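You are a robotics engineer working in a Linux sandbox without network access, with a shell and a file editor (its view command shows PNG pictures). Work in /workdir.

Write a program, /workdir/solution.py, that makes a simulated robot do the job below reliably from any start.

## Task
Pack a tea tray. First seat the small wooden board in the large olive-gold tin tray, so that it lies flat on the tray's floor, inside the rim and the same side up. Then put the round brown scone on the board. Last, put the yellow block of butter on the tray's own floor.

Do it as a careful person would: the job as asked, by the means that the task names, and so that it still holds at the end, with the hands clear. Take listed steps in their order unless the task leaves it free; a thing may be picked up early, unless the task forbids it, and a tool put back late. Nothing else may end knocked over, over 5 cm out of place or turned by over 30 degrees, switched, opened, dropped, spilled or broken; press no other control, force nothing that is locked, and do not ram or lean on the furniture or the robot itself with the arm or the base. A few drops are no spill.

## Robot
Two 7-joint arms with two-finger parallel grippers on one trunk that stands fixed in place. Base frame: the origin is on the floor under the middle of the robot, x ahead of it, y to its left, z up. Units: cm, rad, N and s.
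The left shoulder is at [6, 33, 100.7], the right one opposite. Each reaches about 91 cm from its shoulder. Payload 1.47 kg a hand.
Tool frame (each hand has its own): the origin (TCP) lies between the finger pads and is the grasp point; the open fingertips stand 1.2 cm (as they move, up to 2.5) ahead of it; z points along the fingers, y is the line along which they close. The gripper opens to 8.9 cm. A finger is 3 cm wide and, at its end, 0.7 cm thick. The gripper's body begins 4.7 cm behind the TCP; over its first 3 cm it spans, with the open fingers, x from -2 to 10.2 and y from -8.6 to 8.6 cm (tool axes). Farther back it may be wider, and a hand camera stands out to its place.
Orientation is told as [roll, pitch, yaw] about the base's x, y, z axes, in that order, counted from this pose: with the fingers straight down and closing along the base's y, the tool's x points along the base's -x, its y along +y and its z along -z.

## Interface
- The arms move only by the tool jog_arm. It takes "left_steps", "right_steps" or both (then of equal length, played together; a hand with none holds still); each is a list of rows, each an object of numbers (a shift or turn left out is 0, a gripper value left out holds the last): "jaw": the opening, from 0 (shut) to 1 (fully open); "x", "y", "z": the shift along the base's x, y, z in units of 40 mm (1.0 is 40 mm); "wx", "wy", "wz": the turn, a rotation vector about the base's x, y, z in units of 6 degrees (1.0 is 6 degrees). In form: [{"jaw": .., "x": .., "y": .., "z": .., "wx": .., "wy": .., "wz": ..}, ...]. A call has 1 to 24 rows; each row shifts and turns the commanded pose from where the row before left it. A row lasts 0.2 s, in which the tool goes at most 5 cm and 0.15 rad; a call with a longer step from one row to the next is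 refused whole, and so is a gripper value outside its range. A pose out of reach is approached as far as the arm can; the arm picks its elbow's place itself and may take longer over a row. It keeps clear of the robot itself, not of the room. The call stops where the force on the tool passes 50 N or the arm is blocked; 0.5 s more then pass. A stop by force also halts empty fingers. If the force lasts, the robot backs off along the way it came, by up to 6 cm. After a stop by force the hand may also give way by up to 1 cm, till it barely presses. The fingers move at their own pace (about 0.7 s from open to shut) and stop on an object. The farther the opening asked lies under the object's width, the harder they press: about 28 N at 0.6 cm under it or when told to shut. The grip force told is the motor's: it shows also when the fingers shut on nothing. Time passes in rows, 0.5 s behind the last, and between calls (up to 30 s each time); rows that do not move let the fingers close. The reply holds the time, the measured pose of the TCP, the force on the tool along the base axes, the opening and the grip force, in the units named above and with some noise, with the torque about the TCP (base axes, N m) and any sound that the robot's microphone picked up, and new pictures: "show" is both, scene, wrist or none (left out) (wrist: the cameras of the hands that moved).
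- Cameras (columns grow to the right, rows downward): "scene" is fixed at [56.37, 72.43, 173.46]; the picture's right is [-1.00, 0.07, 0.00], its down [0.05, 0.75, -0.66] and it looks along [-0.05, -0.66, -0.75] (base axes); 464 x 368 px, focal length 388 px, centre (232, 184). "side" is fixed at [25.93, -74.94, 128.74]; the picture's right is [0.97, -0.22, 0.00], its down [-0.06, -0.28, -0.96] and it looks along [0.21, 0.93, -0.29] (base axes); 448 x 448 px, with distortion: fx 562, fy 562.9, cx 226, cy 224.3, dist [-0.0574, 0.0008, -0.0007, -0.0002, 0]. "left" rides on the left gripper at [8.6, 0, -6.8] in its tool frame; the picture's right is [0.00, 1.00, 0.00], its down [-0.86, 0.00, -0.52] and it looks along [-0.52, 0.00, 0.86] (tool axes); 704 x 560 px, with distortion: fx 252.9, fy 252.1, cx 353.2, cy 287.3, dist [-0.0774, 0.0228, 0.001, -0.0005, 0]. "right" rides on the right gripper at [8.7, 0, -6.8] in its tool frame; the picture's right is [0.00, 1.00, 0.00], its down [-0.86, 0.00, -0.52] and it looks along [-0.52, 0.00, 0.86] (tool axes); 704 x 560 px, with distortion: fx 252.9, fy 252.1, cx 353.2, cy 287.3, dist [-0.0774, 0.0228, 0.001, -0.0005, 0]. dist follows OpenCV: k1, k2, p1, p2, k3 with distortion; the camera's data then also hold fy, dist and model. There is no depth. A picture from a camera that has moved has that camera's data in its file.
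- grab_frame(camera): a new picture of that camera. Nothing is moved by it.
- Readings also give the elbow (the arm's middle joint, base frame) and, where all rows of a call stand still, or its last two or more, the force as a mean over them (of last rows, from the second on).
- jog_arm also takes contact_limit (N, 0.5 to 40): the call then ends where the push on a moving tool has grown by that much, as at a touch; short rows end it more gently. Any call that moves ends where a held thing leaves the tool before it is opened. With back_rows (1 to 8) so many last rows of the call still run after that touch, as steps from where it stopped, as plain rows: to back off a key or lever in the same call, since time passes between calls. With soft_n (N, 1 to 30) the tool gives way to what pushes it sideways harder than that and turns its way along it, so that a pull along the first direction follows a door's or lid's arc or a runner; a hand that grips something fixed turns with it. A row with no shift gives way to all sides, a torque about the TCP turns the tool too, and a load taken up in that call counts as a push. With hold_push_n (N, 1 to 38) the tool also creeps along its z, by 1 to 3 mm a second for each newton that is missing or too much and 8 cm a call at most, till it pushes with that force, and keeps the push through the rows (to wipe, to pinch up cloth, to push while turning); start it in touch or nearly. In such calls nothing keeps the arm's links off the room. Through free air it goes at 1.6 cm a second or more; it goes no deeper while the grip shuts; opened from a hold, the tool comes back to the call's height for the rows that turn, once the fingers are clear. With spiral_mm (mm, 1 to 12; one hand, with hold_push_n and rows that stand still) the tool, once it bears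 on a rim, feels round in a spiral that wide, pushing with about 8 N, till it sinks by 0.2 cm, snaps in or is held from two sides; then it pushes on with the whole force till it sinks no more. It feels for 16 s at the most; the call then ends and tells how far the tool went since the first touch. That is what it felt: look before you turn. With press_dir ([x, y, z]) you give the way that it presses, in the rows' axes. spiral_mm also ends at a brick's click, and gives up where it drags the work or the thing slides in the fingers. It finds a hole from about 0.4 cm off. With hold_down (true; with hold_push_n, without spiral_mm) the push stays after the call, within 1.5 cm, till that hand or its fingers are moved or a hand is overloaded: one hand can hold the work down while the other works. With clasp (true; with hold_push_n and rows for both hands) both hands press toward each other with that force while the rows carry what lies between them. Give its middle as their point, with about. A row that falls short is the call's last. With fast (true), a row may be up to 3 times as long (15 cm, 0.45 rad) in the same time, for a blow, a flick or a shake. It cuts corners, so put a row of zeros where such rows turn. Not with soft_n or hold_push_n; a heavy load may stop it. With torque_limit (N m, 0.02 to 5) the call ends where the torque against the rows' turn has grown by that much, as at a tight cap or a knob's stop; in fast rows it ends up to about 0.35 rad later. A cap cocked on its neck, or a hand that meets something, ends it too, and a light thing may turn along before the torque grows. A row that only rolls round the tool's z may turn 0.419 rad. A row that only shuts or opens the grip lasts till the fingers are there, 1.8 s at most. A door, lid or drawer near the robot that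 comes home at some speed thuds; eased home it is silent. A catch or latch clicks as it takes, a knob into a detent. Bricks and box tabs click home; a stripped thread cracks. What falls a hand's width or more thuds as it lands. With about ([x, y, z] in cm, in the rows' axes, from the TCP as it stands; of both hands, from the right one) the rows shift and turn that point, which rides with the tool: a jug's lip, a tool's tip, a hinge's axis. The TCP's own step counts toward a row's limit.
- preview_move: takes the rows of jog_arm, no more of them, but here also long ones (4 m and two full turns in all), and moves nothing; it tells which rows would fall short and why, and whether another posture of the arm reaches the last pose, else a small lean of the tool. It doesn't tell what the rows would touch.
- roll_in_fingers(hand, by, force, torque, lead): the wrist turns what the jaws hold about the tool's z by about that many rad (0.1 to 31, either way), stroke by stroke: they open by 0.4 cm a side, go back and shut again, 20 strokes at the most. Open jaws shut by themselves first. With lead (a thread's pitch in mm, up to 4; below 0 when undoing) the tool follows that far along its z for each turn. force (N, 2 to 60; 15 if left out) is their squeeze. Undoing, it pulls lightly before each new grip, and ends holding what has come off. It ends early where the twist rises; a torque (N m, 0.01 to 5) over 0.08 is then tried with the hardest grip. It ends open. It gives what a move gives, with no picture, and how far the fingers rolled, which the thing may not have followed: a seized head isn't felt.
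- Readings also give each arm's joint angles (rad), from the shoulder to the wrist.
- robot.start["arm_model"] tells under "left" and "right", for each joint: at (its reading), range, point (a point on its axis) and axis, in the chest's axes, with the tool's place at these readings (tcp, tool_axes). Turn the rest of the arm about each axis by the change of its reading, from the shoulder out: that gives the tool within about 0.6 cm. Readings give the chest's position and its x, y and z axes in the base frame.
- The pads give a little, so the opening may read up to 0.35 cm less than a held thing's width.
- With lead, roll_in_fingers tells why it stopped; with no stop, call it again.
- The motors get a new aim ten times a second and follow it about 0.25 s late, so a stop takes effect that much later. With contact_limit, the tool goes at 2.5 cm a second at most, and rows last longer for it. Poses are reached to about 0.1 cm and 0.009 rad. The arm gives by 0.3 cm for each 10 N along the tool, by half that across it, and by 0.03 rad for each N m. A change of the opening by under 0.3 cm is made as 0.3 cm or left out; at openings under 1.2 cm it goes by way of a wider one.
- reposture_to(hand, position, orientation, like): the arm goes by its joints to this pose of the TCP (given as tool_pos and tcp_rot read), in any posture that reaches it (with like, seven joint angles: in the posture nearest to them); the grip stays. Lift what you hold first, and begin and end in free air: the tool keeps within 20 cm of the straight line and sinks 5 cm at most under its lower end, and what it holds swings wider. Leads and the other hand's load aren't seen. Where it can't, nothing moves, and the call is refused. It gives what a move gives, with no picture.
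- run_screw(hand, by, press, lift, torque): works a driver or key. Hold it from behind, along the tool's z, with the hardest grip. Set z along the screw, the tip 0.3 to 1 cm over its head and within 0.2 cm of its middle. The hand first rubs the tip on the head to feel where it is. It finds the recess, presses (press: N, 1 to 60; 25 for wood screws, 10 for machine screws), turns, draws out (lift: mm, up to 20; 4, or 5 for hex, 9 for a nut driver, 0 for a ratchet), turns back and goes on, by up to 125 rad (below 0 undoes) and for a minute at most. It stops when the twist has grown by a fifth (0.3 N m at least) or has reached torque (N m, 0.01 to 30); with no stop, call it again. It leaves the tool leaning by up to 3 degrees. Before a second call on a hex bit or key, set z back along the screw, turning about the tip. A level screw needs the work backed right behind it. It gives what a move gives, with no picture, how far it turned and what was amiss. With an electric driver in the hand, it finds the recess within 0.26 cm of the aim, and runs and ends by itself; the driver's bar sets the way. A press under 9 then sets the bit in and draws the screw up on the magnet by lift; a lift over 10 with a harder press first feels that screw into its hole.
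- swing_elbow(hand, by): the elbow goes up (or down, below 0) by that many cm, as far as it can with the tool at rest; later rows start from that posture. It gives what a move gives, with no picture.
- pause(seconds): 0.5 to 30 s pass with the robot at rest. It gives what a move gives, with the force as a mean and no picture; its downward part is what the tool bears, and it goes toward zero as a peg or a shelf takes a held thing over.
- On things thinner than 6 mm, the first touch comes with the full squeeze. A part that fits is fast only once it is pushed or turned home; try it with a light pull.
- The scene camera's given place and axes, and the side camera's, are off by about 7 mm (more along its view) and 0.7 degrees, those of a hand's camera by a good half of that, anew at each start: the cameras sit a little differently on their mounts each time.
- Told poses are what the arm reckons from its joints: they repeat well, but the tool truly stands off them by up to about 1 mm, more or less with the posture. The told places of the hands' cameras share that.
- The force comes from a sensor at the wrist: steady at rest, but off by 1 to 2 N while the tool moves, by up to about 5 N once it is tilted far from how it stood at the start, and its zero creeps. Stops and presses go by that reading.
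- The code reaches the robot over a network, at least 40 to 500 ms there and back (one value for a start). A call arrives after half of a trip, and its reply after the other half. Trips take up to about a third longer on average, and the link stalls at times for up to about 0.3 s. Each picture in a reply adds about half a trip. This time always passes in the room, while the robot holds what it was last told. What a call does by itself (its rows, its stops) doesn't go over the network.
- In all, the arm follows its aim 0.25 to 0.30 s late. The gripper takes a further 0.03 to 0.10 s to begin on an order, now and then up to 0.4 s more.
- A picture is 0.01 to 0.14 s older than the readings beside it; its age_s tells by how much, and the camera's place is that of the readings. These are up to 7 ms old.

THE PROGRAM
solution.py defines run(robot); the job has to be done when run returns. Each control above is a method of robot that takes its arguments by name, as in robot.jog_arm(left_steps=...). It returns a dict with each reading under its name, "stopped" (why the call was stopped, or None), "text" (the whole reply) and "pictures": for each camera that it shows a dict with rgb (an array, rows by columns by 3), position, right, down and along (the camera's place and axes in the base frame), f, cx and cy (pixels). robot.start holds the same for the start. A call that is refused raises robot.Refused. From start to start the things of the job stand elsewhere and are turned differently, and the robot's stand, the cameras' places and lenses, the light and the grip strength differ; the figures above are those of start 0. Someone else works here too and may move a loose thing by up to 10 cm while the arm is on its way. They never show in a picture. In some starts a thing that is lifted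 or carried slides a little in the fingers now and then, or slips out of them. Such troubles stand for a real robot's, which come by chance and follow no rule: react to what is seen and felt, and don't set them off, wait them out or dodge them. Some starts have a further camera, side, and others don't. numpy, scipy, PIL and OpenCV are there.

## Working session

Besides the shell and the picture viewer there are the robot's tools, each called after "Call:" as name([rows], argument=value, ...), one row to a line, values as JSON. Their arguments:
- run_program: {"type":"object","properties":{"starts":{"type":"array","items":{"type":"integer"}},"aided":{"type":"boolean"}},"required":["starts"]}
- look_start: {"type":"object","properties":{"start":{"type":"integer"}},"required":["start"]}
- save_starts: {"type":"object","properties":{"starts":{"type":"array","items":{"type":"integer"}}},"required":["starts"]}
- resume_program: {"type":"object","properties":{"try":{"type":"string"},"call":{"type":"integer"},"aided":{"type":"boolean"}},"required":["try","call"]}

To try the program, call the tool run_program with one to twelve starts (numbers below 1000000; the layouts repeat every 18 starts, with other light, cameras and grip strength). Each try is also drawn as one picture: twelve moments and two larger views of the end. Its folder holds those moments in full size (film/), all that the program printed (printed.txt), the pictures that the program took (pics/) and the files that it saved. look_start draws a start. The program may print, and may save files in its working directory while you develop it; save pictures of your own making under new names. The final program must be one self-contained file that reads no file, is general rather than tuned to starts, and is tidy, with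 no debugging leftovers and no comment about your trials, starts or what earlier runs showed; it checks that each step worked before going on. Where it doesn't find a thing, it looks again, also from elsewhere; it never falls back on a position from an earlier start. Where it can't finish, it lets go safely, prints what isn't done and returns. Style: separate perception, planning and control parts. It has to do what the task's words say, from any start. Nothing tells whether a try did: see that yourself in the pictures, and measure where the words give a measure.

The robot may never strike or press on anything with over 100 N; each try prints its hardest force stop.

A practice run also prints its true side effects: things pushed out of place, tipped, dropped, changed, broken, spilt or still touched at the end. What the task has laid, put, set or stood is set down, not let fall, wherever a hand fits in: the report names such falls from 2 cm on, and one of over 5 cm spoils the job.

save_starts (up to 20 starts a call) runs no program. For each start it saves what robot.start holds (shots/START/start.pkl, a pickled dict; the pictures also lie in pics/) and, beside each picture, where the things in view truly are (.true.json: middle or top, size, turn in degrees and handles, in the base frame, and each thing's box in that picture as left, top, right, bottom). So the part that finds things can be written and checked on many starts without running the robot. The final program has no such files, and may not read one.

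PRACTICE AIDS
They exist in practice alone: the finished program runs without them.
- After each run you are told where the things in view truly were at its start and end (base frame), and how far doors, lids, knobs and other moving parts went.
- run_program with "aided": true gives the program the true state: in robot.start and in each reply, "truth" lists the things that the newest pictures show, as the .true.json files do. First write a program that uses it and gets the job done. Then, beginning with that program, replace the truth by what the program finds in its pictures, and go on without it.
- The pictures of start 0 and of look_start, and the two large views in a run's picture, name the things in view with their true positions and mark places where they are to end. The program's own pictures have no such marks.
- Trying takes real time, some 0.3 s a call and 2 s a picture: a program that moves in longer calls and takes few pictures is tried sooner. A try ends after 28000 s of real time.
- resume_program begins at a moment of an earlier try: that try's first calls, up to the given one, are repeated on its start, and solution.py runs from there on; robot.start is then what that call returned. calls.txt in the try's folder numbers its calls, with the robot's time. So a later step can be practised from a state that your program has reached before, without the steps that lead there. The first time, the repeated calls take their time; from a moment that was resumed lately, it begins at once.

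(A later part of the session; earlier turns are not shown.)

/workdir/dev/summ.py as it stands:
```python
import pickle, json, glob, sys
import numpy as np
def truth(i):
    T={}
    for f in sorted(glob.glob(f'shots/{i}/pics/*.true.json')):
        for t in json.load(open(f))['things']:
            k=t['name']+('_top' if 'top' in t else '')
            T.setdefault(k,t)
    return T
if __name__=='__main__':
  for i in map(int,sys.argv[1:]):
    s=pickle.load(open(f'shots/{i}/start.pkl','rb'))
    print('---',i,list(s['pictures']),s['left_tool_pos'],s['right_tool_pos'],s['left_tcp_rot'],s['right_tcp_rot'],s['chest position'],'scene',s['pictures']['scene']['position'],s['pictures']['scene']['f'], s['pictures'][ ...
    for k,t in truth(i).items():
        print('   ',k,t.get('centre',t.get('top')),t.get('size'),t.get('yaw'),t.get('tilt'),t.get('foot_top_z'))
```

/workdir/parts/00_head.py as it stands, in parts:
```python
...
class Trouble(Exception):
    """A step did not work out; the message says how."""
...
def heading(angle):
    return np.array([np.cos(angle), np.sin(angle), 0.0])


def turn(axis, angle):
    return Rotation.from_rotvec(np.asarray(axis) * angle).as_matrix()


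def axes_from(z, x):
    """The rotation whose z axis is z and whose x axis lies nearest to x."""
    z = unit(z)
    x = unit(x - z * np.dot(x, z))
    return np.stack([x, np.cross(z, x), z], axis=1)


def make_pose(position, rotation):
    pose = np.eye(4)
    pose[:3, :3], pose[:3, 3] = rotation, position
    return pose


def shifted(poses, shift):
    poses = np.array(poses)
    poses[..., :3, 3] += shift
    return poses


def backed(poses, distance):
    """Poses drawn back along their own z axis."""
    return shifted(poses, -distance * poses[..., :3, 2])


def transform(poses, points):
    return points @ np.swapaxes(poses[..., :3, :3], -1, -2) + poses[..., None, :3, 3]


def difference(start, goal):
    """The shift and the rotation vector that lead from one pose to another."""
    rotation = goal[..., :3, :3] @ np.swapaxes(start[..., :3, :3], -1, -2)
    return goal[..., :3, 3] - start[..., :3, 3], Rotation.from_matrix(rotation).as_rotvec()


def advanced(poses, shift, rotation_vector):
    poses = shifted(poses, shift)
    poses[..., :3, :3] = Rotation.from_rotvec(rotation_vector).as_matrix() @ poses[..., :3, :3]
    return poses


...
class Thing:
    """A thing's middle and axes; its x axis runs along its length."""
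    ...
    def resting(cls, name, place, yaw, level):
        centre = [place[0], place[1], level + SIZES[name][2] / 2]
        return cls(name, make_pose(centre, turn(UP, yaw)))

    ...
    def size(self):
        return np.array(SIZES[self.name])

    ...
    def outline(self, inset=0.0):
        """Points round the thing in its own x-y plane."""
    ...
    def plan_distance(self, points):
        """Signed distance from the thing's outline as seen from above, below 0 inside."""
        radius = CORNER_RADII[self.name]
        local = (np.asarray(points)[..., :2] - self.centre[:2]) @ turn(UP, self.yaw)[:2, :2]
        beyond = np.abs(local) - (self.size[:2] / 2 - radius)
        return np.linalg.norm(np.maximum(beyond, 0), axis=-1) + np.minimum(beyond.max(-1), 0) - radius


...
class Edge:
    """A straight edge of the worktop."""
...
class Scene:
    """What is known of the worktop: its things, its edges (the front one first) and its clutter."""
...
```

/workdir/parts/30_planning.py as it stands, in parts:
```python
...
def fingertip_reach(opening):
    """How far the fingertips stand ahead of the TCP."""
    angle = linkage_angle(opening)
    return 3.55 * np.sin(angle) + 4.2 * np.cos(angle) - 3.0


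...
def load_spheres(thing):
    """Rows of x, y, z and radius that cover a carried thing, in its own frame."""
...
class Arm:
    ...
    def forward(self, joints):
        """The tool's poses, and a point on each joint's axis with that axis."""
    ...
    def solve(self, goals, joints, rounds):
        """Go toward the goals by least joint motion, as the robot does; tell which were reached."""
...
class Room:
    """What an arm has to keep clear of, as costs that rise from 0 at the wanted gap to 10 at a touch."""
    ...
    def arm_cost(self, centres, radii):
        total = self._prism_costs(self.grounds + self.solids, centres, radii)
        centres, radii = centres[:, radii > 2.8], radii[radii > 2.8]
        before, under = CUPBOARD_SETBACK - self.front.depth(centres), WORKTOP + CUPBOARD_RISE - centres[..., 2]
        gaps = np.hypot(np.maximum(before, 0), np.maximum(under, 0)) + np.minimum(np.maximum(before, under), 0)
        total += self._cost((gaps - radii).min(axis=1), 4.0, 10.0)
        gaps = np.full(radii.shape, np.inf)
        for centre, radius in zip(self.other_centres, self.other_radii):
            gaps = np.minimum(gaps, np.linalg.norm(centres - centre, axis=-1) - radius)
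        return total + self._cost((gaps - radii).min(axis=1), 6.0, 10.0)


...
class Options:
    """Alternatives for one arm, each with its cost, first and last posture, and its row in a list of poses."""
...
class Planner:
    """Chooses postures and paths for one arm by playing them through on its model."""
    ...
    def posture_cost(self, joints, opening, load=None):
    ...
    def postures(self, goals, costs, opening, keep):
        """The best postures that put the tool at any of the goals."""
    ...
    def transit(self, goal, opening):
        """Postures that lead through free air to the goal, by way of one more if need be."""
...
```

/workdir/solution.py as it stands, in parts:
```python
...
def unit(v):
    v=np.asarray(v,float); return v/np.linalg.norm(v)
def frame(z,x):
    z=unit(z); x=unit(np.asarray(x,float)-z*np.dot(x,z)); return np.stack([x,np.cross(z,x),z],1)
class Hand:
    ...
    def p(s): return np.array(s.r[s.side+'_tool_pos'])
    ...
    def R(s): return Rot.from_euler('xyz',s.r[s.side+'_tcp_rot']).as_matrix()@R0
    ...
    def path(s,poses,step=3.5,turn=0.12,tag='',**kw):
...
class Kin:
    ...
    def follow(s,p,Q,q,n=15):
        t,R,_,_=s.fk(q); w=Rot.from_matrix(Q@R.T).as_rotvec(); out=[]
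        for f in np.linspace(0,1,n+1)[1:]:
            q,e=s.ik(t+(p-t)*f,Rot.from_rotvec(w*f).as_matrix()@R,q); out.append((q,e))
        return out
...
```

```bash
cd /workdir/parts; df -h /workdir | tail -1
cat > 35_moves.py <<'E'

def viewing_poses(camera_mount, target, distance, side=None):
    """Tool poses from which the hand's camera sees the target clear of the fingers, with their costs.

    With a side (a direction from the target), a slanting view from there is asked for.
    """
    sight = axes_from([-0.28, 0.0, 0.96], np.array([1.0, 0.0, 0.0]))
    poses, costs = [], []
    bearings = np.arange(8) * np.pi / 4
    for slant, bearing, roll in product(np.radians([6, 18, 30, 42]), bearings, bearings):
        away = np.sin(slant) * heading(bearing) + np.cos(slant) * UP
        rotation = axes_from(-away, heading(roll)) @ sight.T
        poses.append(make_pose(target + distance * away - rotation @ camera_mount, rotation))
        costs.append(4 * slant ** 2 if side is None else 6 * np.linalg.norm(away - unit(0.7 * unit(side) + UP)) ** 2)
    return np.array(poses), np.array(costs)


def parking_poses(shoulder):
    """Tool poses out to the arm's own side, with their costs."""
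    poses, costs = [], []
    for bearing, reach, roll in product(np.radians([0, 20, 40, 60, 80]), (32, 40), np.arange(4) * np.pi / 2):
        place = shoulder + reach * heading(bearing * np.sign(shoulder[1])) + 20 * UP
        poses.append(make_pose(place, turn(UP, roll) @ FINGERS_DOWN))
        costs.append(2 * (bearing - 0.7) ** 2)
    return np.array(poses), np.array(costs)


@dataclass(frozen=True)
class Grasp:
    """A way to take a thing: the tool's poses on the way in and once it holds, and the thing in the tool frame."""
    cost: float
    opening: float
    width: float
    ready: np.ndarray
    entered: np.ndarray
    closed: np.ndarray
    held: np.ndarray


def food_grasps(thing):
    """Grasps from above, tilted about the line along which the fingers close."""
    if thing.name == "scone":
        across = [(angle, thing.size[1], 0.0) for angle in np.arange(16) * np.pi / 8]
        leans = [0.0]
    else:
        across = [(thing.yaw + quarter * np.pi / 2, thing.size[quarter % 2], 0.0 if quarter % 2 else 7.0)
                  for quarter in range(4)]
        leans = np.radians([0, -5, 5, -10, 10])
    grasps = []
    for (angle, width, cost), tilt, lean in product(across, np.radians(np.arange(-50, 51, 10)), leans):
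        opening = min(FULL_OPENING, width + 2.2)
        level = turn(UP, angle - np.pi / 2) @ turn([0, 1, 0], tilt) @ FINGERS_DOWN
        rotation = turn(heading(angle - np.pi / 2), lean) @ level
        droop = (fingertip_reach(width - 0.7) * np.cos(tilt) + FINGER_HALF_WIDTH * abs(np.sin(tilt))
                 + (opening / 2 + 0.6) * abs(np.sin(lean)))
        place = thing.centre - 0.7 * rotation[:, 2]
        place[2] = thing.foot + 0.45 + droop
        tool = make_pose(place, rotation)
        held = np.linalg.inv(make_pose(place, level)) @ thing.pose
        grasps.append(Grasp(cost + 1.5 * tilt ** 2 + 130 * lean ** 2, opening, width,
                            backed(shifted(tool, 3 * UP), 4.0), tool, tool, held))
    return grasps


def pad_pose(tip, direction, slope, opening, upper):
    """The tool's pose with the face of its lower pad ending at tip and sloping down along direction.

    upper is 1 where the tool's y axis points up, else -1.
    """
    z = np.cos(slope) * direction - np.sin(slope) * UP
    normal = np.sin(slope) * direction + np.cos(slope) * UP
    rotation = axes_from(z, upper * np.cross(normal, z))
    return make_pose(tip - fingertip_reach(opening) * z + opening / 2 * normal, rotation)


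def board_pinches(board):
    """Pinches on the board's faces, over a long edge and beside whatever it rests on."""
    length, width, thickness = board.size
    depth, opening, grasps = 3.4, 4.6, []
    for end, side, upper, slope in product((1, -1), (1, -1), (1, -1), np.radians([0, 8, 16, 24])):
        along, direction = board.pose[:3, 0], -side * board.pose[:3, 1]
        edge = board.centre + end * (length / 2 - 1.7) * along - width / 2 * direction - thickness / 2 * UP
        down = np.cos(slope) * direction - np.sin(slope) * UP
        gap = max(0.5, (opening - thickness) / 2 - 1.2 * depth * np.sin(slope))
        entered = pad_pose(edge + depth * down - gap * UP, direction, slope, opening, upper)
        raised = edge + (width - 0.7) * (direction - down)
        closed = pad_pose(raised + depth * down, direction, slope, thickness, upper)
        level = pad_pose(edge + depth * direction, direction, 0.0, thickness, upper)
        grasps.append(Grasp(12 * slope, opening, thickness, backed(entered, 7.0), entered, closed,
                            np.linalg.inv(level) @ board.pose))
    return grasps


BOARD_SLOPE = np.radians(29)


def board_seats(scene, held):
    """Tool poses that would hold the board flat on the tray's floor, to one side, with their costs."""
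    tray, poses, costs = scene.things["tray"], [], []
    for quarter, margin, aside in product(range(4), (4.5, 6.0), (-1.5, 0.0, 1.5)):
        yaw = tray.yaw + quarter * np.pi / 2
        board = Thing.resting("board", tray.centre, yaw, scene.tray_floor)
        tool = board.pose @ np.linalg.inv(held)
        room = tray.size[(quarter + 1) % 2] / 2 - TRAY_WALL - board.size[1] / 2
        poses.append(shifted(tool, (room - margin) * tool[:3, 2] + aside * heading(yaw)))
        costs.append(0.3 * abs(aside) + 0.2 * (margin - 4.5))
    return np.array(poses), np.array(costs)


def board_landing(flat, held, floor):
    """From the pose that would hold the board flat: the pose with its far edge alone on the floor."""
    direction, width = flat[:3, 2], SIZES["board"][1]
    centre = (flat @ held)[:3, 3]
    far_edge = np.array([*(centre + width / 2 * direction)[:2], floor])
    rotation = turn(np.cross(UP, direction), BOARD_SLOPE)
    return make_pose(far_edge + rotation @ (flat[:3, 3] - far_edge), rotation @ flat[:3, :3])


def board_release(landed, floor):
    """Poses and openings that lower the board's near edge on the lower pad and draw that pad out."""
    thickness = SIZES["board"][2]
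    upper = np.sign(landed[2, 1])
    direction = unit(landed[:3, 2] * [1, 1, 0])
    tip = landed[:3, 3] + fingertip_reach(thickness) * landed[:3, 2] - upper * thickness / 2 * landed[:3, 1]
    drop = tip[2] - (floor + 1.0)
    stages = [(0.0, 0.0, 30, 1.6), (0.6, 0.45 * drop, 36, 2.4), (1.1, drop, 43, 3.2),
              (6.0, drop + 0.1, 48, 3.2), (8.5, drop - 6.0, 48, 3.2)]
    return [(pad_pose(tip - back * direction - down * UP, direction, np.radians(slope), opening, upper), opening)
            for back, down, slope, opening in stages]


def food_places(scene, name, held):
    """Tool poses that set the scone on the board or the butter on the tray's free floor, with their costs."""
    tray, board = scene.things["tray"], scene.things["board"]
    spots = []
    if name == "scone":
        spots = [(Thing.resting(name, board.centre, yaw, board.top), 0.0) for yaw in np.arange(24) * np.pi / 12]
    else:
        for x, y, yaw in product(np.arange(-12, 12.1, 2), np.arange(-10, 10.1, 2), np.arange(12) * np.pi / 6):
            spot = Thing.resting(name, transform(tray.pose, np.array([[x, y, 0.0]]))[0], tray.yaw + yaw, scene.tray_floor)
            corners = transform(spot.pose, spot.outline())
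            rim = np.concatenate([corners, (corners + np.roll(corners, 1, axis=0)) / 2])
            margin = min(-tray.plan_distance(rim).max() - TRAY_WALL, board.plan_distance(rim).min())
            if margin > 1.0:
                spots.append((spot, 0.6 * max(4.0 - margin, 0) ** 2))
    if not spots:
        raise Trouble(f"there is no free place for the {name}")
    return np.array([spot.pose for spot, _ in spots]) @ np.linalg.inv(held), np.array([cost for _, cost in spots])


def carrying_ways(starts, goals, lift, detour):
    """The legs of carries: straight up, level by way of a point beside the middle, and over the goal."""
    height = np.maximum(starts[:, 2, 3], goals[:, 2, 3]) + lift
    lifted = shifted(starts, (height - starts[:, 2, 3])[:, None] * UP)
    over = shifted(goals, (height - goals[:, 2, 3])[:, None] * UP)
    shift, spin = difference(lifted, over)
    between = advanced(lifted, shift / 2 + detour[:, None] * unit(np.cross(UP, shift) + 1e-9), spin / 2)
    return [lifted, between, over]

E
cat > 40_control.py <<'E'

# ======================================================================================
# Control
# ======================================================================================

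class Link:
    """The robot, with its newest readings."""

    def __init__(self, robot):
        self.robot, self.readings = robot, dict(robot.start)

    def call(self, control, **arguments):
        try:
            reply = getattr(self.robot, control)(**arguments)
        except self.robot.Refused as refusal:
            raise Trouble(f"{control} was refused: {refusal}") from refusal
        self.readings.update(reply)
        return reply


class Hand:
    """The moves of one arm and its gripper."""
    MAX_ROWS, SHIFT_UNIT, TURN_UNIT = 24, 4.0, np.radians(6)

    def __init__(self, link, side):
        self.link, self.side = link, side
        self.arm = Arm(link.robot.start, side)
        camera = link.robot.start["pictures"][side]["position"]
        self.camera_mount = (np.linalg.inv(self.pose) @ [*camera, 1.0])[:3]

    def _reading(self, name):
        return self.link.readings[f"{self.side}_{name}"]

    @property
    def pose(self):
        rotation = Rotation.from_euler("xyz", self._reading("tcp_rot")).as_matrix() @ FINGERS_DOWN
        return make_pose(self._reading("tool_pos"), rotation)

    @property
    def joints(self):
        return np.array(self._reading("joint angles"))

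    @property
    def opening(self):
        return self._reading("width")

    @property
    def grip_force(self):
        return self._reading("finger_force")

    def spheres(self):
        _, centres, radii = self.arm.spheres(self.joints[None], self.opening)
        return centres[0], radii

    def _jog(self, rows, **options):
        for first in range(0, len(rows), self.MAX_ROWS):
            steps = {f"{self.side}_steps": rows[first:first + self.MAX_ROWS]}
            stopped = self.link.call("jog_arm", **steps, **options)["stopped"]
            if stopped:
                return stopped
        return None

    def move(self, goals, step=3.0, openings=None, touch=None):
        """Go straight from pose to pose, step cm to a row; return why the arm stopped short, if it did."""
        rows, start, opening = [], self.pose, self.opening
        for index, goal in enumerate(goals):
            shift, spin = difference(start, goal)
            count = 1 + int(max(np.linalg.norm(shift) / step, np.linalg.norm(spin) / min(0.14, 0.07 * step)))
            values = [*(shift / count / self.SHIFT_UNIT), *(spin / count / self.TURN_UNIT)]
            for part in np.arange(1, count + 1) / count:
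                rows.append(dict(zip(("x", "y", "z", "wx", "wy", "wz"), map(float, values))))
                if openings:
                    rows[-1]["jaw"] = self._jaw(opening + part * (openings[index] - opening))
            start, opening = goal, openings[index] if openings else opening
        return self._jog(rows, **({"contact_limit": touch} if touch else {}))

    def change_posture(self, postures):
        """Go by the joints from posture to posture, in stretches short enough to stay on that path."""
        start = self.joints
        for goal in postures:
            count = 1 + int(np.abs((goal - start) * [1, 1, 1, 1, 0.8, 0.8, 0.4]).max() / 0.8)
            for part in np.arange(1, count + 1) / count:
                joints = start + part * (goal - start)
                tool = self.arm.forward(joints[None])[0][0]
                orientation = Rotation.from_matrix(tool[:3, :3] @ FINGERS_DOWN).as_euler("xyz")
                reply = self.link.call("reposture_to", hand=self.side, position=tool[:3, 3].tolist(),
                                       orientation=orientation.tolist(), like=joints.tolist())
                if reply["stopped"]:
                    raise Trouble(f"the {self.side} arm was stopped on its way: {reply['stopped']}")
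            start = goal

    @staticmethod
    def _jaw(opening):
        return float(np.clip(opening / FULL_OPENING, 0, 1))

    def set_opening(self, opening):
        self._jog([{"jaw": self._jaw(opening)}] * 2)

    def squeeze(self, width, force, stiffness):
        """Close on something soft till the grip reaches about that force; tell whether it did."""
        least_change = 0.33
        asked = min(self.opening - least_change, width + 1.0)
        self.set_opening(asked)
        while self.grip_force < 0.8 * force and asked > width - 0.5 - 1.5 * force / stiffness:
            closer = least_change
            if asked < width + 0.3 or self.grip_force > 1.0:
                closer = np.clip(max(asked - width, 0) + (force - self.grip_force) / stiffness, 0.06, 0.45)
            if closer < least_change:
                self.set_opening(asked + least_change)
            asked -= closer
            self.set_opening(asked)
        return self.grip_force > 0.4 * force

E
cat > 50_job.py <<'E'

# ======================================================================================
# The job
# ======================================================================================

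# For each food: the grip force that holds it without a dent, and its stiffness in N per cm.
FOOD_GRIPS = {"scone": (3.0, 3.5), "butter": (3.8, 18.0)}


class Job:
    def __init__(self, robot):
        self.link = Link(robot)
        self.hands = [Hand(self.link, side) for side in ("left", "right")]
        self.scene = Scene()

    def other(self, hand):
        return self.hands[hand is self.hands[0]]

    def planner(self, hand, ignore=(), alone=False):
        centres, radii = self.other(hand).spheres()
        bulky = (radii > 2.8) & (not alone)
        return Planner(hand.arm, hand.joints, Room(self.scene, (centres[bulky], radii[bulky]), ignore))

    def nearest_hand(self, *points):
        return min(self.hands, key=lambda hand: max(np.linalg.norm(point - hand.arm.shoulder) for point in points))

    def travel(self, hand, options):
        """Take the arm through free air to the first posture of the best option that it can get to."""
        planner = self.planner(hand)
        ways = [planner.transit(joints, hand.opening) for joints in options.first]
        total = options.cost + [cost for _, cost in ways]
        best = np.argmin(total)
        print('travel', hand.side, options.cost.round(1), total.round(1), options.first[best].round(2))
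        if not total[best] < 2 * Planner.TOO_COSTLY:
            raise Trouble(f"the {hand.side} arm finds no free way")
        hand.change_posture(ways[best][0])
        return options.row[best]

    def go_to_any(self, hand, poses, costs):
        planner = self.planner(hand)
        options = planner.postures(poses, costs, hand.opening, 4)
        options.cost += planner.posture_cost(options.first, hand.opening)
        self.travel(hand, options)

    def park(self, hand):
        self.go_to_any(hand, *parking_poses(hand.arm.shoulder))

    def view(self, hand, target, distance=27.0, side=None):
        self.go_to_any(hand, *viewing_poses(hand.camera_mount, target, distance, side))
        self.look(hand)

    def plan_carry(self, planner, name, grasps, options, keep):
        """For grasps already made in the options' last postures: the best carries, and their legs."""
        rows, goals, costs = [], [], []
        for index, grasp in enumerate(grasps):
            poses, cost = board_seats(self.scene, grasp.held) if name == "board" else food_places(self.scene, name, grasp.held)
            spin = np.linalg.norm(difference(grasp.closed, poses)[1], axis=1)
            reach = np.linalg.norm(poses[:, :3, 3] - planner.arm.shoulder, axis=1)
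            chosen = np.argsort(cost + 0.5 * spin + 0.1 * np.maximum(reach - 60, 0) + planner.random.random(len(cost)))[:keep]
            rows += [index] * len(chosen)
            goals += list(poses[chosen])
            costs += list(cost[chosen])
        lifts = (1.2, 3.0) if name == "board" else (2.4, 5.5, 9.0)
        ways = np.array(list(product(range(len(rows)), lifts, (0.0,) if name == "board" else (0, -5, 5, -10, 10))))
        pick = ways[:, 0].astype(int)
        rows, goals, costs = np.array(rows)[pick], np.array(goals)[pick], np.array(costs)[pick]
        held = np.array([grasp.held for grasp in grasps])[rows]
        legs = carrying_ways(np.array([grasp.closed for grasp in grasps])[rows], goals, ways[:, 1], ways[:, 2])
        spheres = load_spheres(self.scene.things[name])
        load = np.dstack([transform(held, spheres[:, :3]), np.tile(spheres[:, 3], (len(held), 1))])
        width = max(grasp.width for grasp in grasps)
        rise, joints = planner.follow(options.last[rows], legs[:1], width)
        carry, joints = planner.follow(joints, legs[1:], width, load)
        if name == "board":
            goals = np.array([board_landing(goal, one, self.scene.tray_floor) for goal, one in zip(goals, held)])
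            release = [board_release(goal, self.scene.tray_floor) for goal in goals]
            landing, joints = planner.follow(joints, [goals], width)
            joints = planner.arm.solve(np.array([steps[2][0] for steps in release]), joints, 5)[0]
            landing = np.maximum(landing, planner.follow(joints, [np.array([steps[k][0] for steps in release]) for k in (3, 4)], 3.2)[0])
        else:
            landing = planner.follow(joints, [goals], min(FULL_OPENING, width + 1.4))[0]
        total = options.cost[rows] + costs + 0.35 * ways[:, 1] + 0.08 * np.abs(ways[:, 2]) + 0.5 * (rise + carry + landing)
        return Options(total, options.first[rows], joints, rows), np.stack([*legs, goals], axis=1)

    def plan_pick(self, hand, name):
        thing = self.scene.things[name]
        grasps = board_pinches(thing) if name == "board" else food_grasps(thing)
        planner = self.planner(hand, ignore=[name], alone=True)
        found = []
        for opening in {grasp.opening for grasp in grasps}:
            rows = np.array([i for i, grasp in enumerate(grasps) if grasp.opening == opening])
            at = planner.postures(np.array([grasps[i].entered for i in rows]), np.array([grasps[i].cost for i in rows]), opening, 60)
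            cost, ready = planner.follow(at.last, [np.array([grasps[i].ready for i in rows[at.row]])], opening)
            found.append((at.cost + cost, ready, at.last, rows[at.row]))
        options = Options(*map(np.concatenate, zip(*found))).best(16)
        carries, _ = self.plan_carry(planner, name, [grasps[i] for i in options.row], options, 8)
        options.cost = np.array([carries.cost[carries.row == i].min() for i in range(len(options.row))])
        return grasps, options.best(4)

    def approach(self, name):
        plans = [(hand, *self.plan_pick(hand, name)) for hand in self.hands]
        print('plans', name, [(h.side, o.cost.round(1)) for h, g, o in plans])
        hand, grasps, options = min(plans, key=lambda plan: plan[2].cost[0])
        if not options.cost[0] < 2 * Planner.TOO_COSTLY:
            raise Trouble(f"neither hand has a safe way to move the {name}")
        return hand, grasps, options

    def pick(self, name):
        thing = self.scene.things[name]
        looker = self.nearest_hand(thing.centre)
        self.park(self.other(looker))
        self.view(looker, thing.centre)
        thing = self.locate(name)
        hand, grasps, options = self.approach(name)
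        if hand is not looker:
            self.park(looker)
        hand.set_opening(grasps[options.row[0]].opening)
        row = self.travel(hand, options)
        grasp = grasps[row]
        print('grasp', grasp.cost, grasp.width, grasp.closed[:3, 2].round(2), grasp.closed[:3, 0].round(2))
        hand.set_opening(grasp.opening)
        self.look(hand)
        if np.linalg.norm(self.locate(name).centre - thing.centre) > 0.7:
            raise Trouble(f"the {name} has been moved")
        stopped = hand.move([grasp.entered], touch=4)
        self.look(hand)
        if stopped or np.linalg.norm(self.locate(name).centre - thing.centre) > 0.7:
            hand.move([grasp.ready])
            raise Trouble(f"the {name} has been moved {stopped}")
        if name == "board":
            hand.move([grasp.closed], step=0.4, openings=[1.6])
            hand.set_opening(0)
            holds = hand.opening > 0.4
        else:
            holds = hand.squeeze(grasp.width, *FOOD_GRIPS[name])
        if not holds:
            hand.set_opening(grasp.opening)
            hand.move([grasp.ready])
            raise Trouble(f"the fingers closed beside the {name}")
        return hand, grasp

    def put(self, name):
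        hand, grasp = self.pick(name)
        planner = self.planner(hand, ignore=[name])
        now = Options(np.zeros(1), hand.joints[None], hand.joints[None], np.zeros(1, int))
        carries, legs = self.plan_carry(planner, name, [grasp], now, 60)
        lifted, between, over, goal = legs[np.argmin(carries.cost)]
        print('carry', carries.cost.min().round(1), [p[:3, 3].round(1) for p in (lifted, between, over, goal)])
        stopped = hand.move([lifted], step=1.0)
        self.look(hand)
        stopped = stopped or hand.move([between, over], step=2.0)
        self.look(hand); self.look(None)
        stopped = stopped or hand.move([shifted(goal, 0.7 * UP)], step=1.0)
        if stopped:
            self.look(None)
            hand.set_opening(grasp.opening)
            hand.move([backed(shifted(hand.pose, 3 * UP), 6)])
            raise Trouble(f"{name} carry {stopped}")
        hand.move([shifted(goal, -0.4 * UP)], step=0.15, touch=2.0)
        if name == "board":
            poses, openings = zip(*board_release(hand.pose, self.scene.tray_floor))
            hand.move(poses[:4], step=0.6, openings=openings[:4])
            hand.move(poses[4:])
        else:
            hand.set_opening(min(FULL_OPENING, grasp.width + 1.4))
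            hand.move([backed(shifted(hand.pose, 4 * UP), 4)], step=1.5)
        self.view(hand, (goal @ grasp.held)[:3, 3])
        self.locate("tray")
        self.locate(name)

    def run(self):
        self.survey()
        for name in ("board", "scone", "butter"):
            for attempt in range(3):
                try:
                    self.put(name)
                    break
                except Trouble as trouble:
                    print("TROUBLE", trouble)
        for hand in self.hands:
            self.park(hand)

E
cat > ../dev/logger.py <<'E'

import json as _json, time as _time
class _Logged:
    def __init__(s, robot):
        s._r = robot; s.start = robot.start; s.Refused = robot.Refused; s.n = 0; s.f = open('calls.jsonl', 'w'); s.last = {}
        s._save('start', {}, robot.start)
    def _save(s, name, kw, r):
        d = {k: v for k, v in r.items() if k not in ('pictures', 'text', 'arm_model')}
        d.update(n=s.n, call=name, pics=list(r.get('pictures', {})), kw={k: v for k, v in kw.items() if 'steps' not in k})
        if name == 'start': d['arm_model'] = r.get('arm_model')
        s.f.write(_json.dumps(d, default=lambda o: np.asarray(o).tolist()) + '\n'); s.f.flush()
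        for t in r.get('truth', []):
            if 'centre' in t and t['name'] in ('narrow pine board', 'tin tray', 'scone', 'block of butter', 'ramekin'):
                v = (*t['centre'], t['yaw'], t['tilt']); o = s.last.get(t['name'])
                if o and (np.abs(np.subtract(v, o)) > [.25, .25, .25, 2, 2]).any(): print('      TRUE', t['name'], v)
                if not o or (np.abs(np.subtract(v, o)) > [.25, .25, .25, 2, 2]).any(): s.last[t['name']] = v
    def __getattr__(s, name):
        def f(**kw):
            s.n += 1
            try: r = getattr(s._r, name)(**kw)
            except s.Refused as e:
                print('  ', s.n, name, 'REFUSED', e); s.n -= 1; raise
            k = kw.get('hand') or ('left' if 'left_steps' in kw else 'right')
            if k + '_tool_pos' in r:
                extra = [l for l in r['text'].split('\n') if not l.startswith(('left', 'right', 'time', 'chest', 'stopped'))]
                print('  ', s.n, name[:3], k[0], 't', r['time'], r[k + '_tool_pos'], 'F', r[k + '_wrist_force'], 'w', r[k + '_width'], 'g', r[k + '_finger_force'], r['stopped'] or '', *extra)
            else: print('  ', s.n, name, kw.get('camera', ''))
            s._save(name, kw, r)
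            return r
        return f
_run = run
def run(robot):
    np.set_printoptions(precision=2, suppress=True, linewidth=200)
    _run(_Logged(robot))
    print('cpu', _time.process_time())
    print('\n' * 1500)
E
cat > ../dev/aided.py <<'E'

_NAMES = {"board": "narrow pine board", "tray": "tin tray", "scone": "scone", "butter": "block of butter", "ramekin": "ramekin"}
class AidedJob(Job):
    def look(self, hand):
        self.link.call("grab_frame", camera=hand.side if hand else "scene")
    def locate(self, name):
        for t in self.link.readings["truth"]:
            if t["name"] == _NAMES[name] and "centre" in t:
                yaw = np.radians(t["yaw"] + (90 if t["size"][1] > t["size"][0] else 0))
                self.scene.things[name] = Thing(name, make_pose(t["centre"], turn(UP, yaw)))
                return self.scene.things[name]
        raise Trouble("not seen " + name)
    def survey(self):
        for n in ("board", "tray", "scone", "butter"): self.locate(n)
        b = self.scene.things["board"]; a = b.yaw; R = turn(UP, a); c = b.centre * [1, 1, 0]
        self.scene.things["ramekin"] = Thing.resting("ramekin", c, 0, 91)
        def edge(n, p):
            n = R @ unit(n); return Edge(n, n @ (c + R @ p))
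        self.scene.edges = [edge([1, 0, 0], [-18.5, 0, 0]), edge([1, -1, 0], [-12, 0, 0])]
        boxes = [(30, 5, 5.3, 6.8), (3.5, -66, 7.5, 15), (21, -37, 3.6, 7.5), (27, -23, 3.5, 3.5), (34, -15, 3.5, 3.5), (3, -92, 12, 12)]
        def clutter(P):
            L = (P[..., :2] - c[:2]) @ R[:2, :2]; d = []
            for x, y, u, v in boxes:
                q = np.abs(L - [x, y]) - [u, v]; d.append(np.linalg.norm(np.maximum(q, 0), axis=-1) + np.minimum(q.max(-1), 0))
            return np.min(d, axis=0)
        self.scene.clutter_distance = clutter
def run(robot):
    AidedJob(robot).run()
E
cd ..; cat parts/00* parts/3* parts/4* parts/5* dev/aided.py dev/logger.py > solution.py
cat > dev/fake.py <<'E'
# kinematic stand-in for the robot: checks the planner offline
import sys, time, pickle; sys.path[:0]=['/workdir','/workdir/dev']
import numpy as np, solution as S
from summ import truth
np.set_printoptions(precision=2, suppress=True, linewidth=200)
class Fake:
    class Refused(Exception): pass
    def __init__(s,i): s.start=pickle.load(open(f'/workdir/shots/{i}/start.pkl','rb')); s.start['truth']=list(truth(i).values())
for i in map(int,sys.argv[1:]):
    j=S.AidedJob(Fake(i)); j.survey(); print('== start',i)
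    for name in ('board','scone','butter'):
        t=time.time()
        plans=[(h,*j.plan_pick(h,name)) for h in j.hands]
        h,g,o=min(plans,key=lambda p:p[2].cost[0]); G=g[o.row[0]]
        print(name,h.side,[round(p[2].cost[0],1) for p in plans],'gcost %.1f w %.0f'%(G.cost,G.width),'z',G.closed[:3,2],'x',G.closed[:3,0],'q',o.last[0],'%.1fs'%(time.time()-t))
        if name=='board':
            P,c=S.board_seats(j.scene,G.held); k=np.argmin(c+np.linalg.norm(S.difference(G.closed,P)[1],axis=1)); j.scene.things['board']=S.Thing('board',P[k]@G.held)
        if name=='scone':
            b=j.scene.things['board']; j.scene.things['scone']=S.Thing.resting('scone',b.centre,0,b.top)
E
python3 dev/fake.py 0 4 5 12 15 2>&1 | tail -30
```

```text
/dev/vda        252G  1.6G   80G   2% /
== start 0
Traceback (most recent call last):
  File "/workdir/dev/fake.py", line 13, in <module>
    plans=[(h,*j.plan_pick(h,name)) for h in j.hands]
               ~~~~~~~~~~~^^^^^^^^
  File "/workdir/solution.py", line 768, in plan_pick
    at = planner.postures(np.array([grasps[i].entered for i in rows]), np.array([grasps[i].cost for i in rows]), opening, 60)
  File "/workdir/solution.py", line 368, in postures
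    strain = self.posture_cost(joints, opening)
  File "/workdir/solution.py", line 352, in posture_cost
    cost = self.arm.strain(joints) + self.room.arm_cost(centres, radii)
                                     ~~~~~~~~~~~~~~~~~~^^^^^^^^^^^^^^^^
  File "/workdir/solution.py", line 324, in arm_cost
    return total + self._cost((gaps - radii).min(axis=1), 6.0, 10.0)
                              ~~~~~~~~~~~~~~~~~~^^^^^^^^
numpy.exceptions.AxisError: axis 1 is out of bounds for array of dimension 1
```

```bash
cd /workdir; sed -i 's/gaps = np.full(radii.shape, np.inf)/gaps = np.full(before.shape, np.inf)/' parts/30_planning.py; cat parts/00* parts/3* parts/4* parts/5* dev/aided.py dev/logger.py > solution.py; python3 dev/fake.py $(seq 0 17) 2>&1 | tail -80
```

```text
== start 0
board left [np.float64(3.6), np.float64(42.2)] gcost 1.7 w 1 z [-0.   -0.99 -0.14] x [1. 0. 0.] q [ 1.75 -0.84 -2.22  1.72  0.58  1.63 -0.59] 2.2s
scone right [np.float64(1.9), np.float64(1.7)] gcost 0.2 w 7 z [ 0.32 -0.13 -0.94] x [-0.87  0.36 -0.34] q [ 0.25 -0.22  0.18  2.42 -0.33  0.73 -2.09] 3.0s
butter left [np.float64(8.6), np.float64(inf)] gcost 1.1 w 5 z [ 0.17 -0.75 -0.64] x [ 0.14 -0.63  0.77] q [ 2.41 -1.18 -1.98  1.08 -0.17  1.13 -1.38] 16.1s
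== start 1
board left [np.float64(3.6), np.float64(16.4)] gcost 1.7 w 1 z [-0.   -0.99 -0.14] x [1. 0. 0.] q [ 1.7  -0.8  -2.02  1.99  0.64  1.38 -0.59] 2.4s
scone right [np.float64(2.0), np.float64(1.9)] gcost 0.2 w 7 z [ 0.32 -0.13 -0.94] x [-0.87  0.36 -0.34] q [ 0.23 -0.31 -0.    2.52 -0.33  0.67 -2.29] 3.3s
butter left [np.float64(2.2), np.float64(inf)] gcost 0.7 w 5 z [ 0.61  0.19 -0.77] x [-0.73 -0.22 -0.64] q [ 0.4   0.39 -0.28  1.87 -0.65  0.32 -2.11] 11.2s
== start 2
board right [np.float64(inf), np.float64(15.9)] gcost 5.0 w 1 z [ 0.    0.91 -0.41] x [ 1. -0.  0.] q [ 0.96  0.51 -0.32  1.72  1.71  0.88 -0.48] 2.0s
scone right [np.float64(2.9), np.float64(2.0)] gcost 0.2 w 7 z [ 0.32 -0.13 -0.94] x [-0.87  0.36 -0.34] q [ 0.93 -0.55 -0.88  2.52 -0.82  0.82 -2.16] 5.0s
butter left [np.float64(2.8), np.float64(10.6)] gcost 0.4 w 5 z [ 0.37 -0.33 -0.87] x [ 0.64 -0.58  0.5 ] q [-0.42  0.4   0.61  1.86  0.14  0.52 -0.73] 9.0s
== start 3
board left [np.float64(3.6), np.float64(49.2)] gcost 1.7 w 1 z [-0.   -0.99 -0.14] x [1. 0. 0.] q [ 0.28  0.53 -0.82  2.01  1.36  2.03 -0.99] 1.9s
scone right [np.float64(1.8), np.float64(1.7)] gcost 0.0 w 7 z [ 0.12 -0.12 -0.98] x [-0.7   0.7  -0.17] q [ 0.45 -0.23 -0.3   2.37 -0.27  0.9  -2.05] 3.9s
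butter left [np.float64(2.3), np.float64(3.4)] gcost 0.7 w 5 z [ 0.57  0.29 -0.77] x [0.68 0.35 0.64] q [ 0.74  0.48 -0.6   1.81 -0.46  0.43  1.11] 10.7s
== start 4
board left [np.float64(3.6), np.float64(15.4)] gcost 1.7 w 1 z [-0.   -0.99 -0.14] x [1. 0. 0.] q [ 1.87 -0.9  -2.17  1.68  0.59  1.51 -0.53] 2.1s
scone right [np.float64(3.0), np.float64(2.0)] gcost 0.2 w 7 z [ 0.32 -0.13 -0.94] x [-0.87  0.36 -0.34] q [ 0.14 -0.18 -0.15  2.41 -0.28  0.6  -2.55] 3.7s
butter left [np.float64(6.9), np.float64(inf)] gcost 2.1 w 5 z [ 0.33 -0.7  -0.64] x [ 0.17 -0.62  0.76] q [ 2.64 -1.1  -2.57  0.78  0.38  1.18 -1.62] 19.0s
== start 5
board left [np.float64(3.7), np.float64(16.3)] gcost 1.7 w 1 z [-0.   -0.99 -0.14] x [1. 0. 0.] q [ 0.41  0.81 -1.04  1.82  1.61  2.25 -0.91] 2.1s
scone right [np.float64(2.8), np.float64(1.9)] gcost 0.2 w 7 z [ 0.32 -0.13 -0.94] x [-0.87  0.36 -0.34] q [ 0.09 -0.17 -0.05  2.4  -0.27  0.61 -2.5 ] 4.2s
butter left [np.float64(3.0), np.float64(inf)] gcost 1.1 w 5 z [ 0.77  0.03 -0.64] x [0.64 0.02 0.77] q [ 0.56  0.93 -0.49  1.23  0.19  0.21  0.29] 18.6s
== start 6
board left [np.float64(3.6), np.float64(16.9)] gcost 1.7 w 1 z [-0.   -0.99 -0.14] x [1. 0. 0.] q [ 1.97 -0.57 -2.38  1.96  0.86  1.56 -0.76] 1.6s
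scone right [np.float64(2.2), np.float64(2.0)] gcost 0.2 w 7 z [ 0.32 -0.13 -0.94] x [-0.87  0.36 -0.34] q [ 0.31 -0.31 -0.17  2.52 -0.38  0.66 -2.34] 3.1s
butter left [np.float64(6.5), np.float64(inf)] gcost 1.1 w 5 z [ 0.01 -0.77 -0.64] x [ 0.01 -0.64  0.77] q [ 2.31 -1.26 -1.77  1.23 -0.35  1.24 -1.39] 17.4s
== start 7
board left [np.float64(3.9), np.float64(45.6)] gcost 1.7 w 1 z [-0.   -0.99 -0.14] x [-1.  0.  0.] q [-1.19  0.57  0.78  1.96  0.85  1.55  2.39] 2.2s
scone right [np.float64(4.1), np.float64(2.2)] gcost 0.2 w 7 z [ 0.32 -0.13 -0.94] x [-0.87  0.36 -0.34] q [ 0.54 -0.43 -0.71  2.53 -0.58  0.67 -2.51] 6.0s
butter left [np.float64(3.2), np.float64(inf)] gcost 0.4 w 5 z [ 0.5  -0.02 -0.87] x [ 0.87 -0.03  0.5 ] q [-0.44  0.17  0.3   2.12  0.14  0.34 -0.32] 17.6s
== start 8
board left [np.float64(3.8), np.float64(16.2)] gcost 1.7 w 1 z [-0.   -0.99 -0.14] x [1. 0. 0.] q [ 1.9  -0.95 -2.24  1.52  0.56  1.63 -0.51] 2.3s
scone right [np.float64(2.3), np.float64(1.9)] gcost 0.2 w 7 z [ 0.32 -0.13 -0.94] x [-0.87  0.36 -0.34] q [ 0.69 -0.07 -0.32  2.27 -0.4   0.72 -2.11] 4.3s
butter left [np.float64(2.7), np.float64(inf)] gcost 0.7 w 5 z [ 0.26  0.59 -0.77] x [0.31 0.7  0.64] q [ 0.85  0.78 -0.91  1.5  -0.11  0.91  1.38] 18.6s
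== start 9
board left [np.float64(3.5), np.float64(15.4)] gcost 1.7 w 1 z [-0.   -0.99 -0.14] x [1. 0. 0.] q [-0.46  0.7   0.03  1.53  1.17  1.81 -0.74] 2.8s
scone right [np.float64(inf), np.float64(2.2)] gcost 0.2 w 7 z [ 0.32 -0.13 -0.94] x [-0.87  0.36 -0.34] q [ 1.63 -0.92 -1.42  2.11 -1.24  1.17 -2.08] 12.2s
butter left [np.float64(2.8), np.float64(inf)] gcost 0.7 w 5 z [ 0.4  -0.5  -0.77] x [ 0.48 -0.6   0.64] q [-0.27  0.7   0.29  1.35  0.55  0.77 -1.3 ] 19.2s
== start 10
board left [np.float64(3.5), np.float64(15.3)] gcost 1.7 w 1 z [-0.   -0.99 -0.14] x [1. 0. 0.] q [-0.57  0.44  0.06  1.93  1.07  1.8  -0.89] 2.4s
scone right [np.float64(2.9), np.float64(2.0)] gcost 0.2 w 7 z [ 0.32 -0.13 -0.94] x [-0.87  0.36 -0.34] q [ 0.63 -0.4  -0.6   2.53 -0.58  0.7  -2.31] 5.1s
butter left [np.float64(17.6), np.float64(inf)] gcost 0.7 w 5 z [ 0.48 -0.43 -0.77] x [ 0.57 -0.51  0.64] q [-0.31  0.81  0.62  1.36  0.    0.52 -0.72] 16.3s
== start 11
board left [np.float64(3.6), np.float64(29.5)] gcost 1.7 w 1 z [-0.   -0.99 -0.14] x [1. 0. 0.] q [ 0.04  0.68 -0.67  1.72  1.38  2.1  -0.91] 2.7s
scone right [np.float64(3.2), np.float64(2.0)] gcost 0.2 w 7 z [ 0.32 -0.13 -0.94] x [-0.87  0.36 -0.34] q [ 0.62 -0.22 -0.66  2.4  -0.43  0.63 -2.49] 4.0s
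butter left [np.float64(8.9), np.float64(inf)] gcost 7.2 w 8 z [ 0.34 -0.03 -0.94] x [ 0.94 -0.08  0.34] q [ 0.23  0.46 -0.22  1.64  0.16  0.7  -0.14] 17.2s
Traceback (most recent call last):
  File "/workdir/dev/fake.py", line 10, in <module>
    j=S.AidedJob(Fake(i)); j.survey(); print('== start',i)
                           ~~~~~~~~^^
  File "/workdir/solution.py", line 872, in survey
    for n in ("board", "tray", "scone", "butter"): self.locate(n)
                                                   ~~~~~~~~~~~^^^
  File "/workdir/solution.py", line 870, in locate
    raise Trouble("not seen " + name)
solution.Trouble: not seen tray
```

```bash
cd /workdir; python3 - <<'E'
import re
s=open('dev/aided.py').read()
s=s.replace('''        raise Trouble("not seen " + name)''','''            if t["name"] == _NAMES[name] and "top" in t:
                self.scene.things[name] = Thing.resting(name, t["top"], np.radians(t["yaw"] + 90), 91)
                return self.scene.things[name]
        raise Trouble("not seen " + name)''')
open('dev/aided.py','w').write(s)
E
cat parts/00* parts/3* parts/4* parts/5* dev/aided.py dev/logger.py > solution.py; python3 dev/fake.py $(seq 12 17) 2>&1 | sed 's/np.float64//g' | tail -80; cat > dev/dbg.py <<'E'
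import sys; sys.argv=sys.argv[:1]; sys.path[:0]=['/workdir/dev']
from fake import *
orig=S.Planner.follow
def follow(self,joints,legs,opening,load=None):
    c,j=orig(self,joints,legs,opening,load); print('   follow',len(joints),len(legs),'inf %.2f'%np.isinf(c).mean(),np.percentile(np.minimum(c,999),[0,10,50])); return c,j
S.Planner.follow=follow
j=S.AidedJob(Fake(2)); j.survey(); g,o=j.plan_pick(j.hands[0],'board'); print(o.cost,o.first,o.last,[g[r].cost for r in o.row])
j=S.AidedJob(Fake(10)); j.survey(); j.scene.things['board']=S.Thing.resting('board',[56,-9],0,91.4); g,o=j.plan_pick(j.hands[0],'butter'); print(o.cost,o.first,o.last)
E
python3 dev/dbg.py
```

```text
== start 12
board left [(8.9), (inf)] gcost 1.7 w 1 z [ 0.7  -0.7  -0.14] x [-0.71 -0.71  0.  ] q [-2.26  0.46  0.41  1.93  0.49  2.06  2.08] 3.6s
scone right [(2.5), (2.1)] gcost 0.4 w 7 z [ 0.46  0.19 -0.87] x [-0.8  -0.33 -0.5 ] q [ 0.72  0.4   0.07  1.76 -0.44  0.53 -2.42] 4.1s
butter left [(3.7), (inf)] gcost 0.4 w 5 z [ 0.45  0.21 -0.87] x [0.78 0.37 0.5 ] q [-1.28 -0.08 -0.12  2.32  0.67  0.7  -1.45] 19.8s
== start 13
board right [(inf), (15.3)] gcost 5.0 w 1 z [ 0.    0.91 -0.41] x [ 1. -0.  0.] q [ 0.84  0.6  -0.09  1.56  1.63  0.74 -0.42] 2.2s
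scone right [(2.7), (2.1)] gcost 0.2 w 7 z [ 0.32 -0.13 -0.94] x [-0.87  0.36 -0.34] q [ 0.32 -0.35 -0.27  2.55 -0.4   0.65 -2.41] 4.0s
butter left [(3.0), (inf)] gcost 0.7 w 5 z [ 0.36  0.53 -0.77] x [0.43 0.64 0.64] q [-0.05  0.41  0.23  1.74 -0.96  0.92  1.71] 18.3s
== start 14
board left [(3.5), (15.4)] gcost 1.7 w 1 z [-0.   -0.99 -0.14] x [1. 0. 0.] q [-0.58  0.64  0.02  1.62  1.08  1.89 -0.81] 2.6s
scone right [(2.8), (1.9)] gcost 0.2 w 7 z [ 0.32 -0.13 -0.94] x [-0.87  0.36 -0.34] q [ 0.66 -0.17 -0.52  2.36 -0.42  0.66 -2.31] 4.5s
butter left [(6.5), (inf)] gcost 1.1 w 5 z [ 0.76  0.07 -0.64] x [0.64 0.06 0.77] q [-0.12  0.84  0.24  1.27 -0.93  0.26  0.86] 16.4s
== start 15
board left [(3.5), (15.6)] gcost 1.7 w 1 z [-0.   -0.99 -0.14] x [1. 0. 0.] q [-0.64  0.79  0.18  1.4   1.05  1.83 -0.68] 2.4s
scone right [(4.1), (2.1)] gcost 0.2 w 7 z [ 0.32 -0.13 -0.94] x [-0.87  0.36 -0.34] q [ 0.2  -0.02 -0.26  2.25 -0.21  0.6  -2.65] 6.0s
butter left [(3.0), (inf)] gcost 0.7 w 5 z [ 0.41 -0.49 -0.77] x [ 0.49 -0.59  0.64] q [-0.34  1.   -0.02  0.78  0.73  1.19 -1.45] 18.2s
== start 16
board left [(3.6), (15.9)] gcost 1.7 w 1 z [-0.   -0.99 -0.14] x [1. 0. 0.] q [ 0.35  0.44 -0.75  2.09  1.39  1.9  -0.96] 2.6s
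scone right [(2.9), (2.0)] gcost 0.2 w 7 z [ 0.32 -0.13 -0.94] x [-0.87  0.36 -0.34] q [ 0.61 -0.44 -0.69  2.54 -0.62  0.7  -2.39] 5.0s
butter left [(2.9), (inf)] gcost 1.1 w 5 z [ 0.2  -0.74 -0.64] x [ 0.17 -0.62  0.77] q [ 2.43 -0.91 -2.19  1.41  0.2   0.9  -1.49] 13.7s
== start 17
board left [(3.3), (31.1)] gcost 1.7 w 1 z [-0.   -0.99 -0.14] x [-1.  0.  0.] q [-1.25  0.74  0.73  1.7   0.69  1.71  2.46] 1.9s
scone right [(2.6), (2.1)] gcost 0.2 w 7 z [ 0.32 -0.13 -0.94] x [-0.87  0.36 -0.34] q [ 0.55 -0.37 -0.43  2.54 -0.52  0.7  -2.27] 5.5s
butter left [(2.7), (inf)] gcost 0.7 w 5 z [ 0.44 -0.47 -0.77] x [ 0.52 -0.56  0.64] q [-0.82  0.49  0.52  1.7   0.57  0.82 -1.56] 18.5s
   follow 60 1 inf 0.00 [0.06 0.06 0.06]
   follow 256 1 inf 0.00 [0.01 0.01 0.02]
   follow 256 2 inf 0.30 [ 0.29  0.31 24.42]
   follow 256 1 inf 0.30 [0.19 0.2  0.21]
   follow 256 2 inf 1.00 [999. 999. 999.]
[inf inf inf inf] [[-0.76  0.46  0.23  1.89  1.01  1.78  2.3 ]
 [-0.73  0.46  0.2   1.89  1.01  1.79  2.29]
 [-0.69  0.46  0.16  1.89  1.03  1.81  2.28]
 [-0.57  0.45  0.02  1.89  1.06  1.85  2.26]] [[-0.68  0.39  0.29  2.04  1.1   1.66  2.27]
 [-0.66  0.39  0.26  2.04  1.1   1.67  2.27]
 [-0.61  0.39  0.21  2.03  1.11  1.68  2.26]
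 [-0.49  0.38  0.07  2.03  1.14  1.72  2.24]] [np.float64(1.6755160819145565), np.float64(1.6755160819145565), np.float64(1.6755160819145565), np.float64(1.6755160819145565)]
   follow 60 1 inf 0.23 [12.42 13.34 30.44]
   follow 60 1 inf 0.00 [12.52 12.53 32.75]
   follow 1920 1 inf 0.00 [ 2.45  2.45 12.2 ]
   follow 1920 2 inf 0.45 [ 2.69  3.51 39.43]
   follow 1920 1 inf 0.45 [ 0.02  0.09 38.67]
[17.6  17.8  18.71 18.74] [[-0.39  0.68  0.67  1.4   0.04  0.61 -0.72]
 [ 0.23  0.59 -0.21  1.36  0.79  0.76  2.03]
 [-0.31  0.6   0.55  1.47  0.1   0.53 -0.77]
 [-0.08  0.55  0.25  1.45  0.4   0.56 -0.94]] [[-0.31  0.81  0.62  1.36  0.    0.52 -0.72]
 [ 0.23  0.73 -0.17  1.3   0.84  0.67  1.99]
 [-0.23  0.75  0.51  1.41  0.06  0.44 -0.77]
 [-0.04  0.7   0.25  1.4   0.39  0.47 -0.96]]
```

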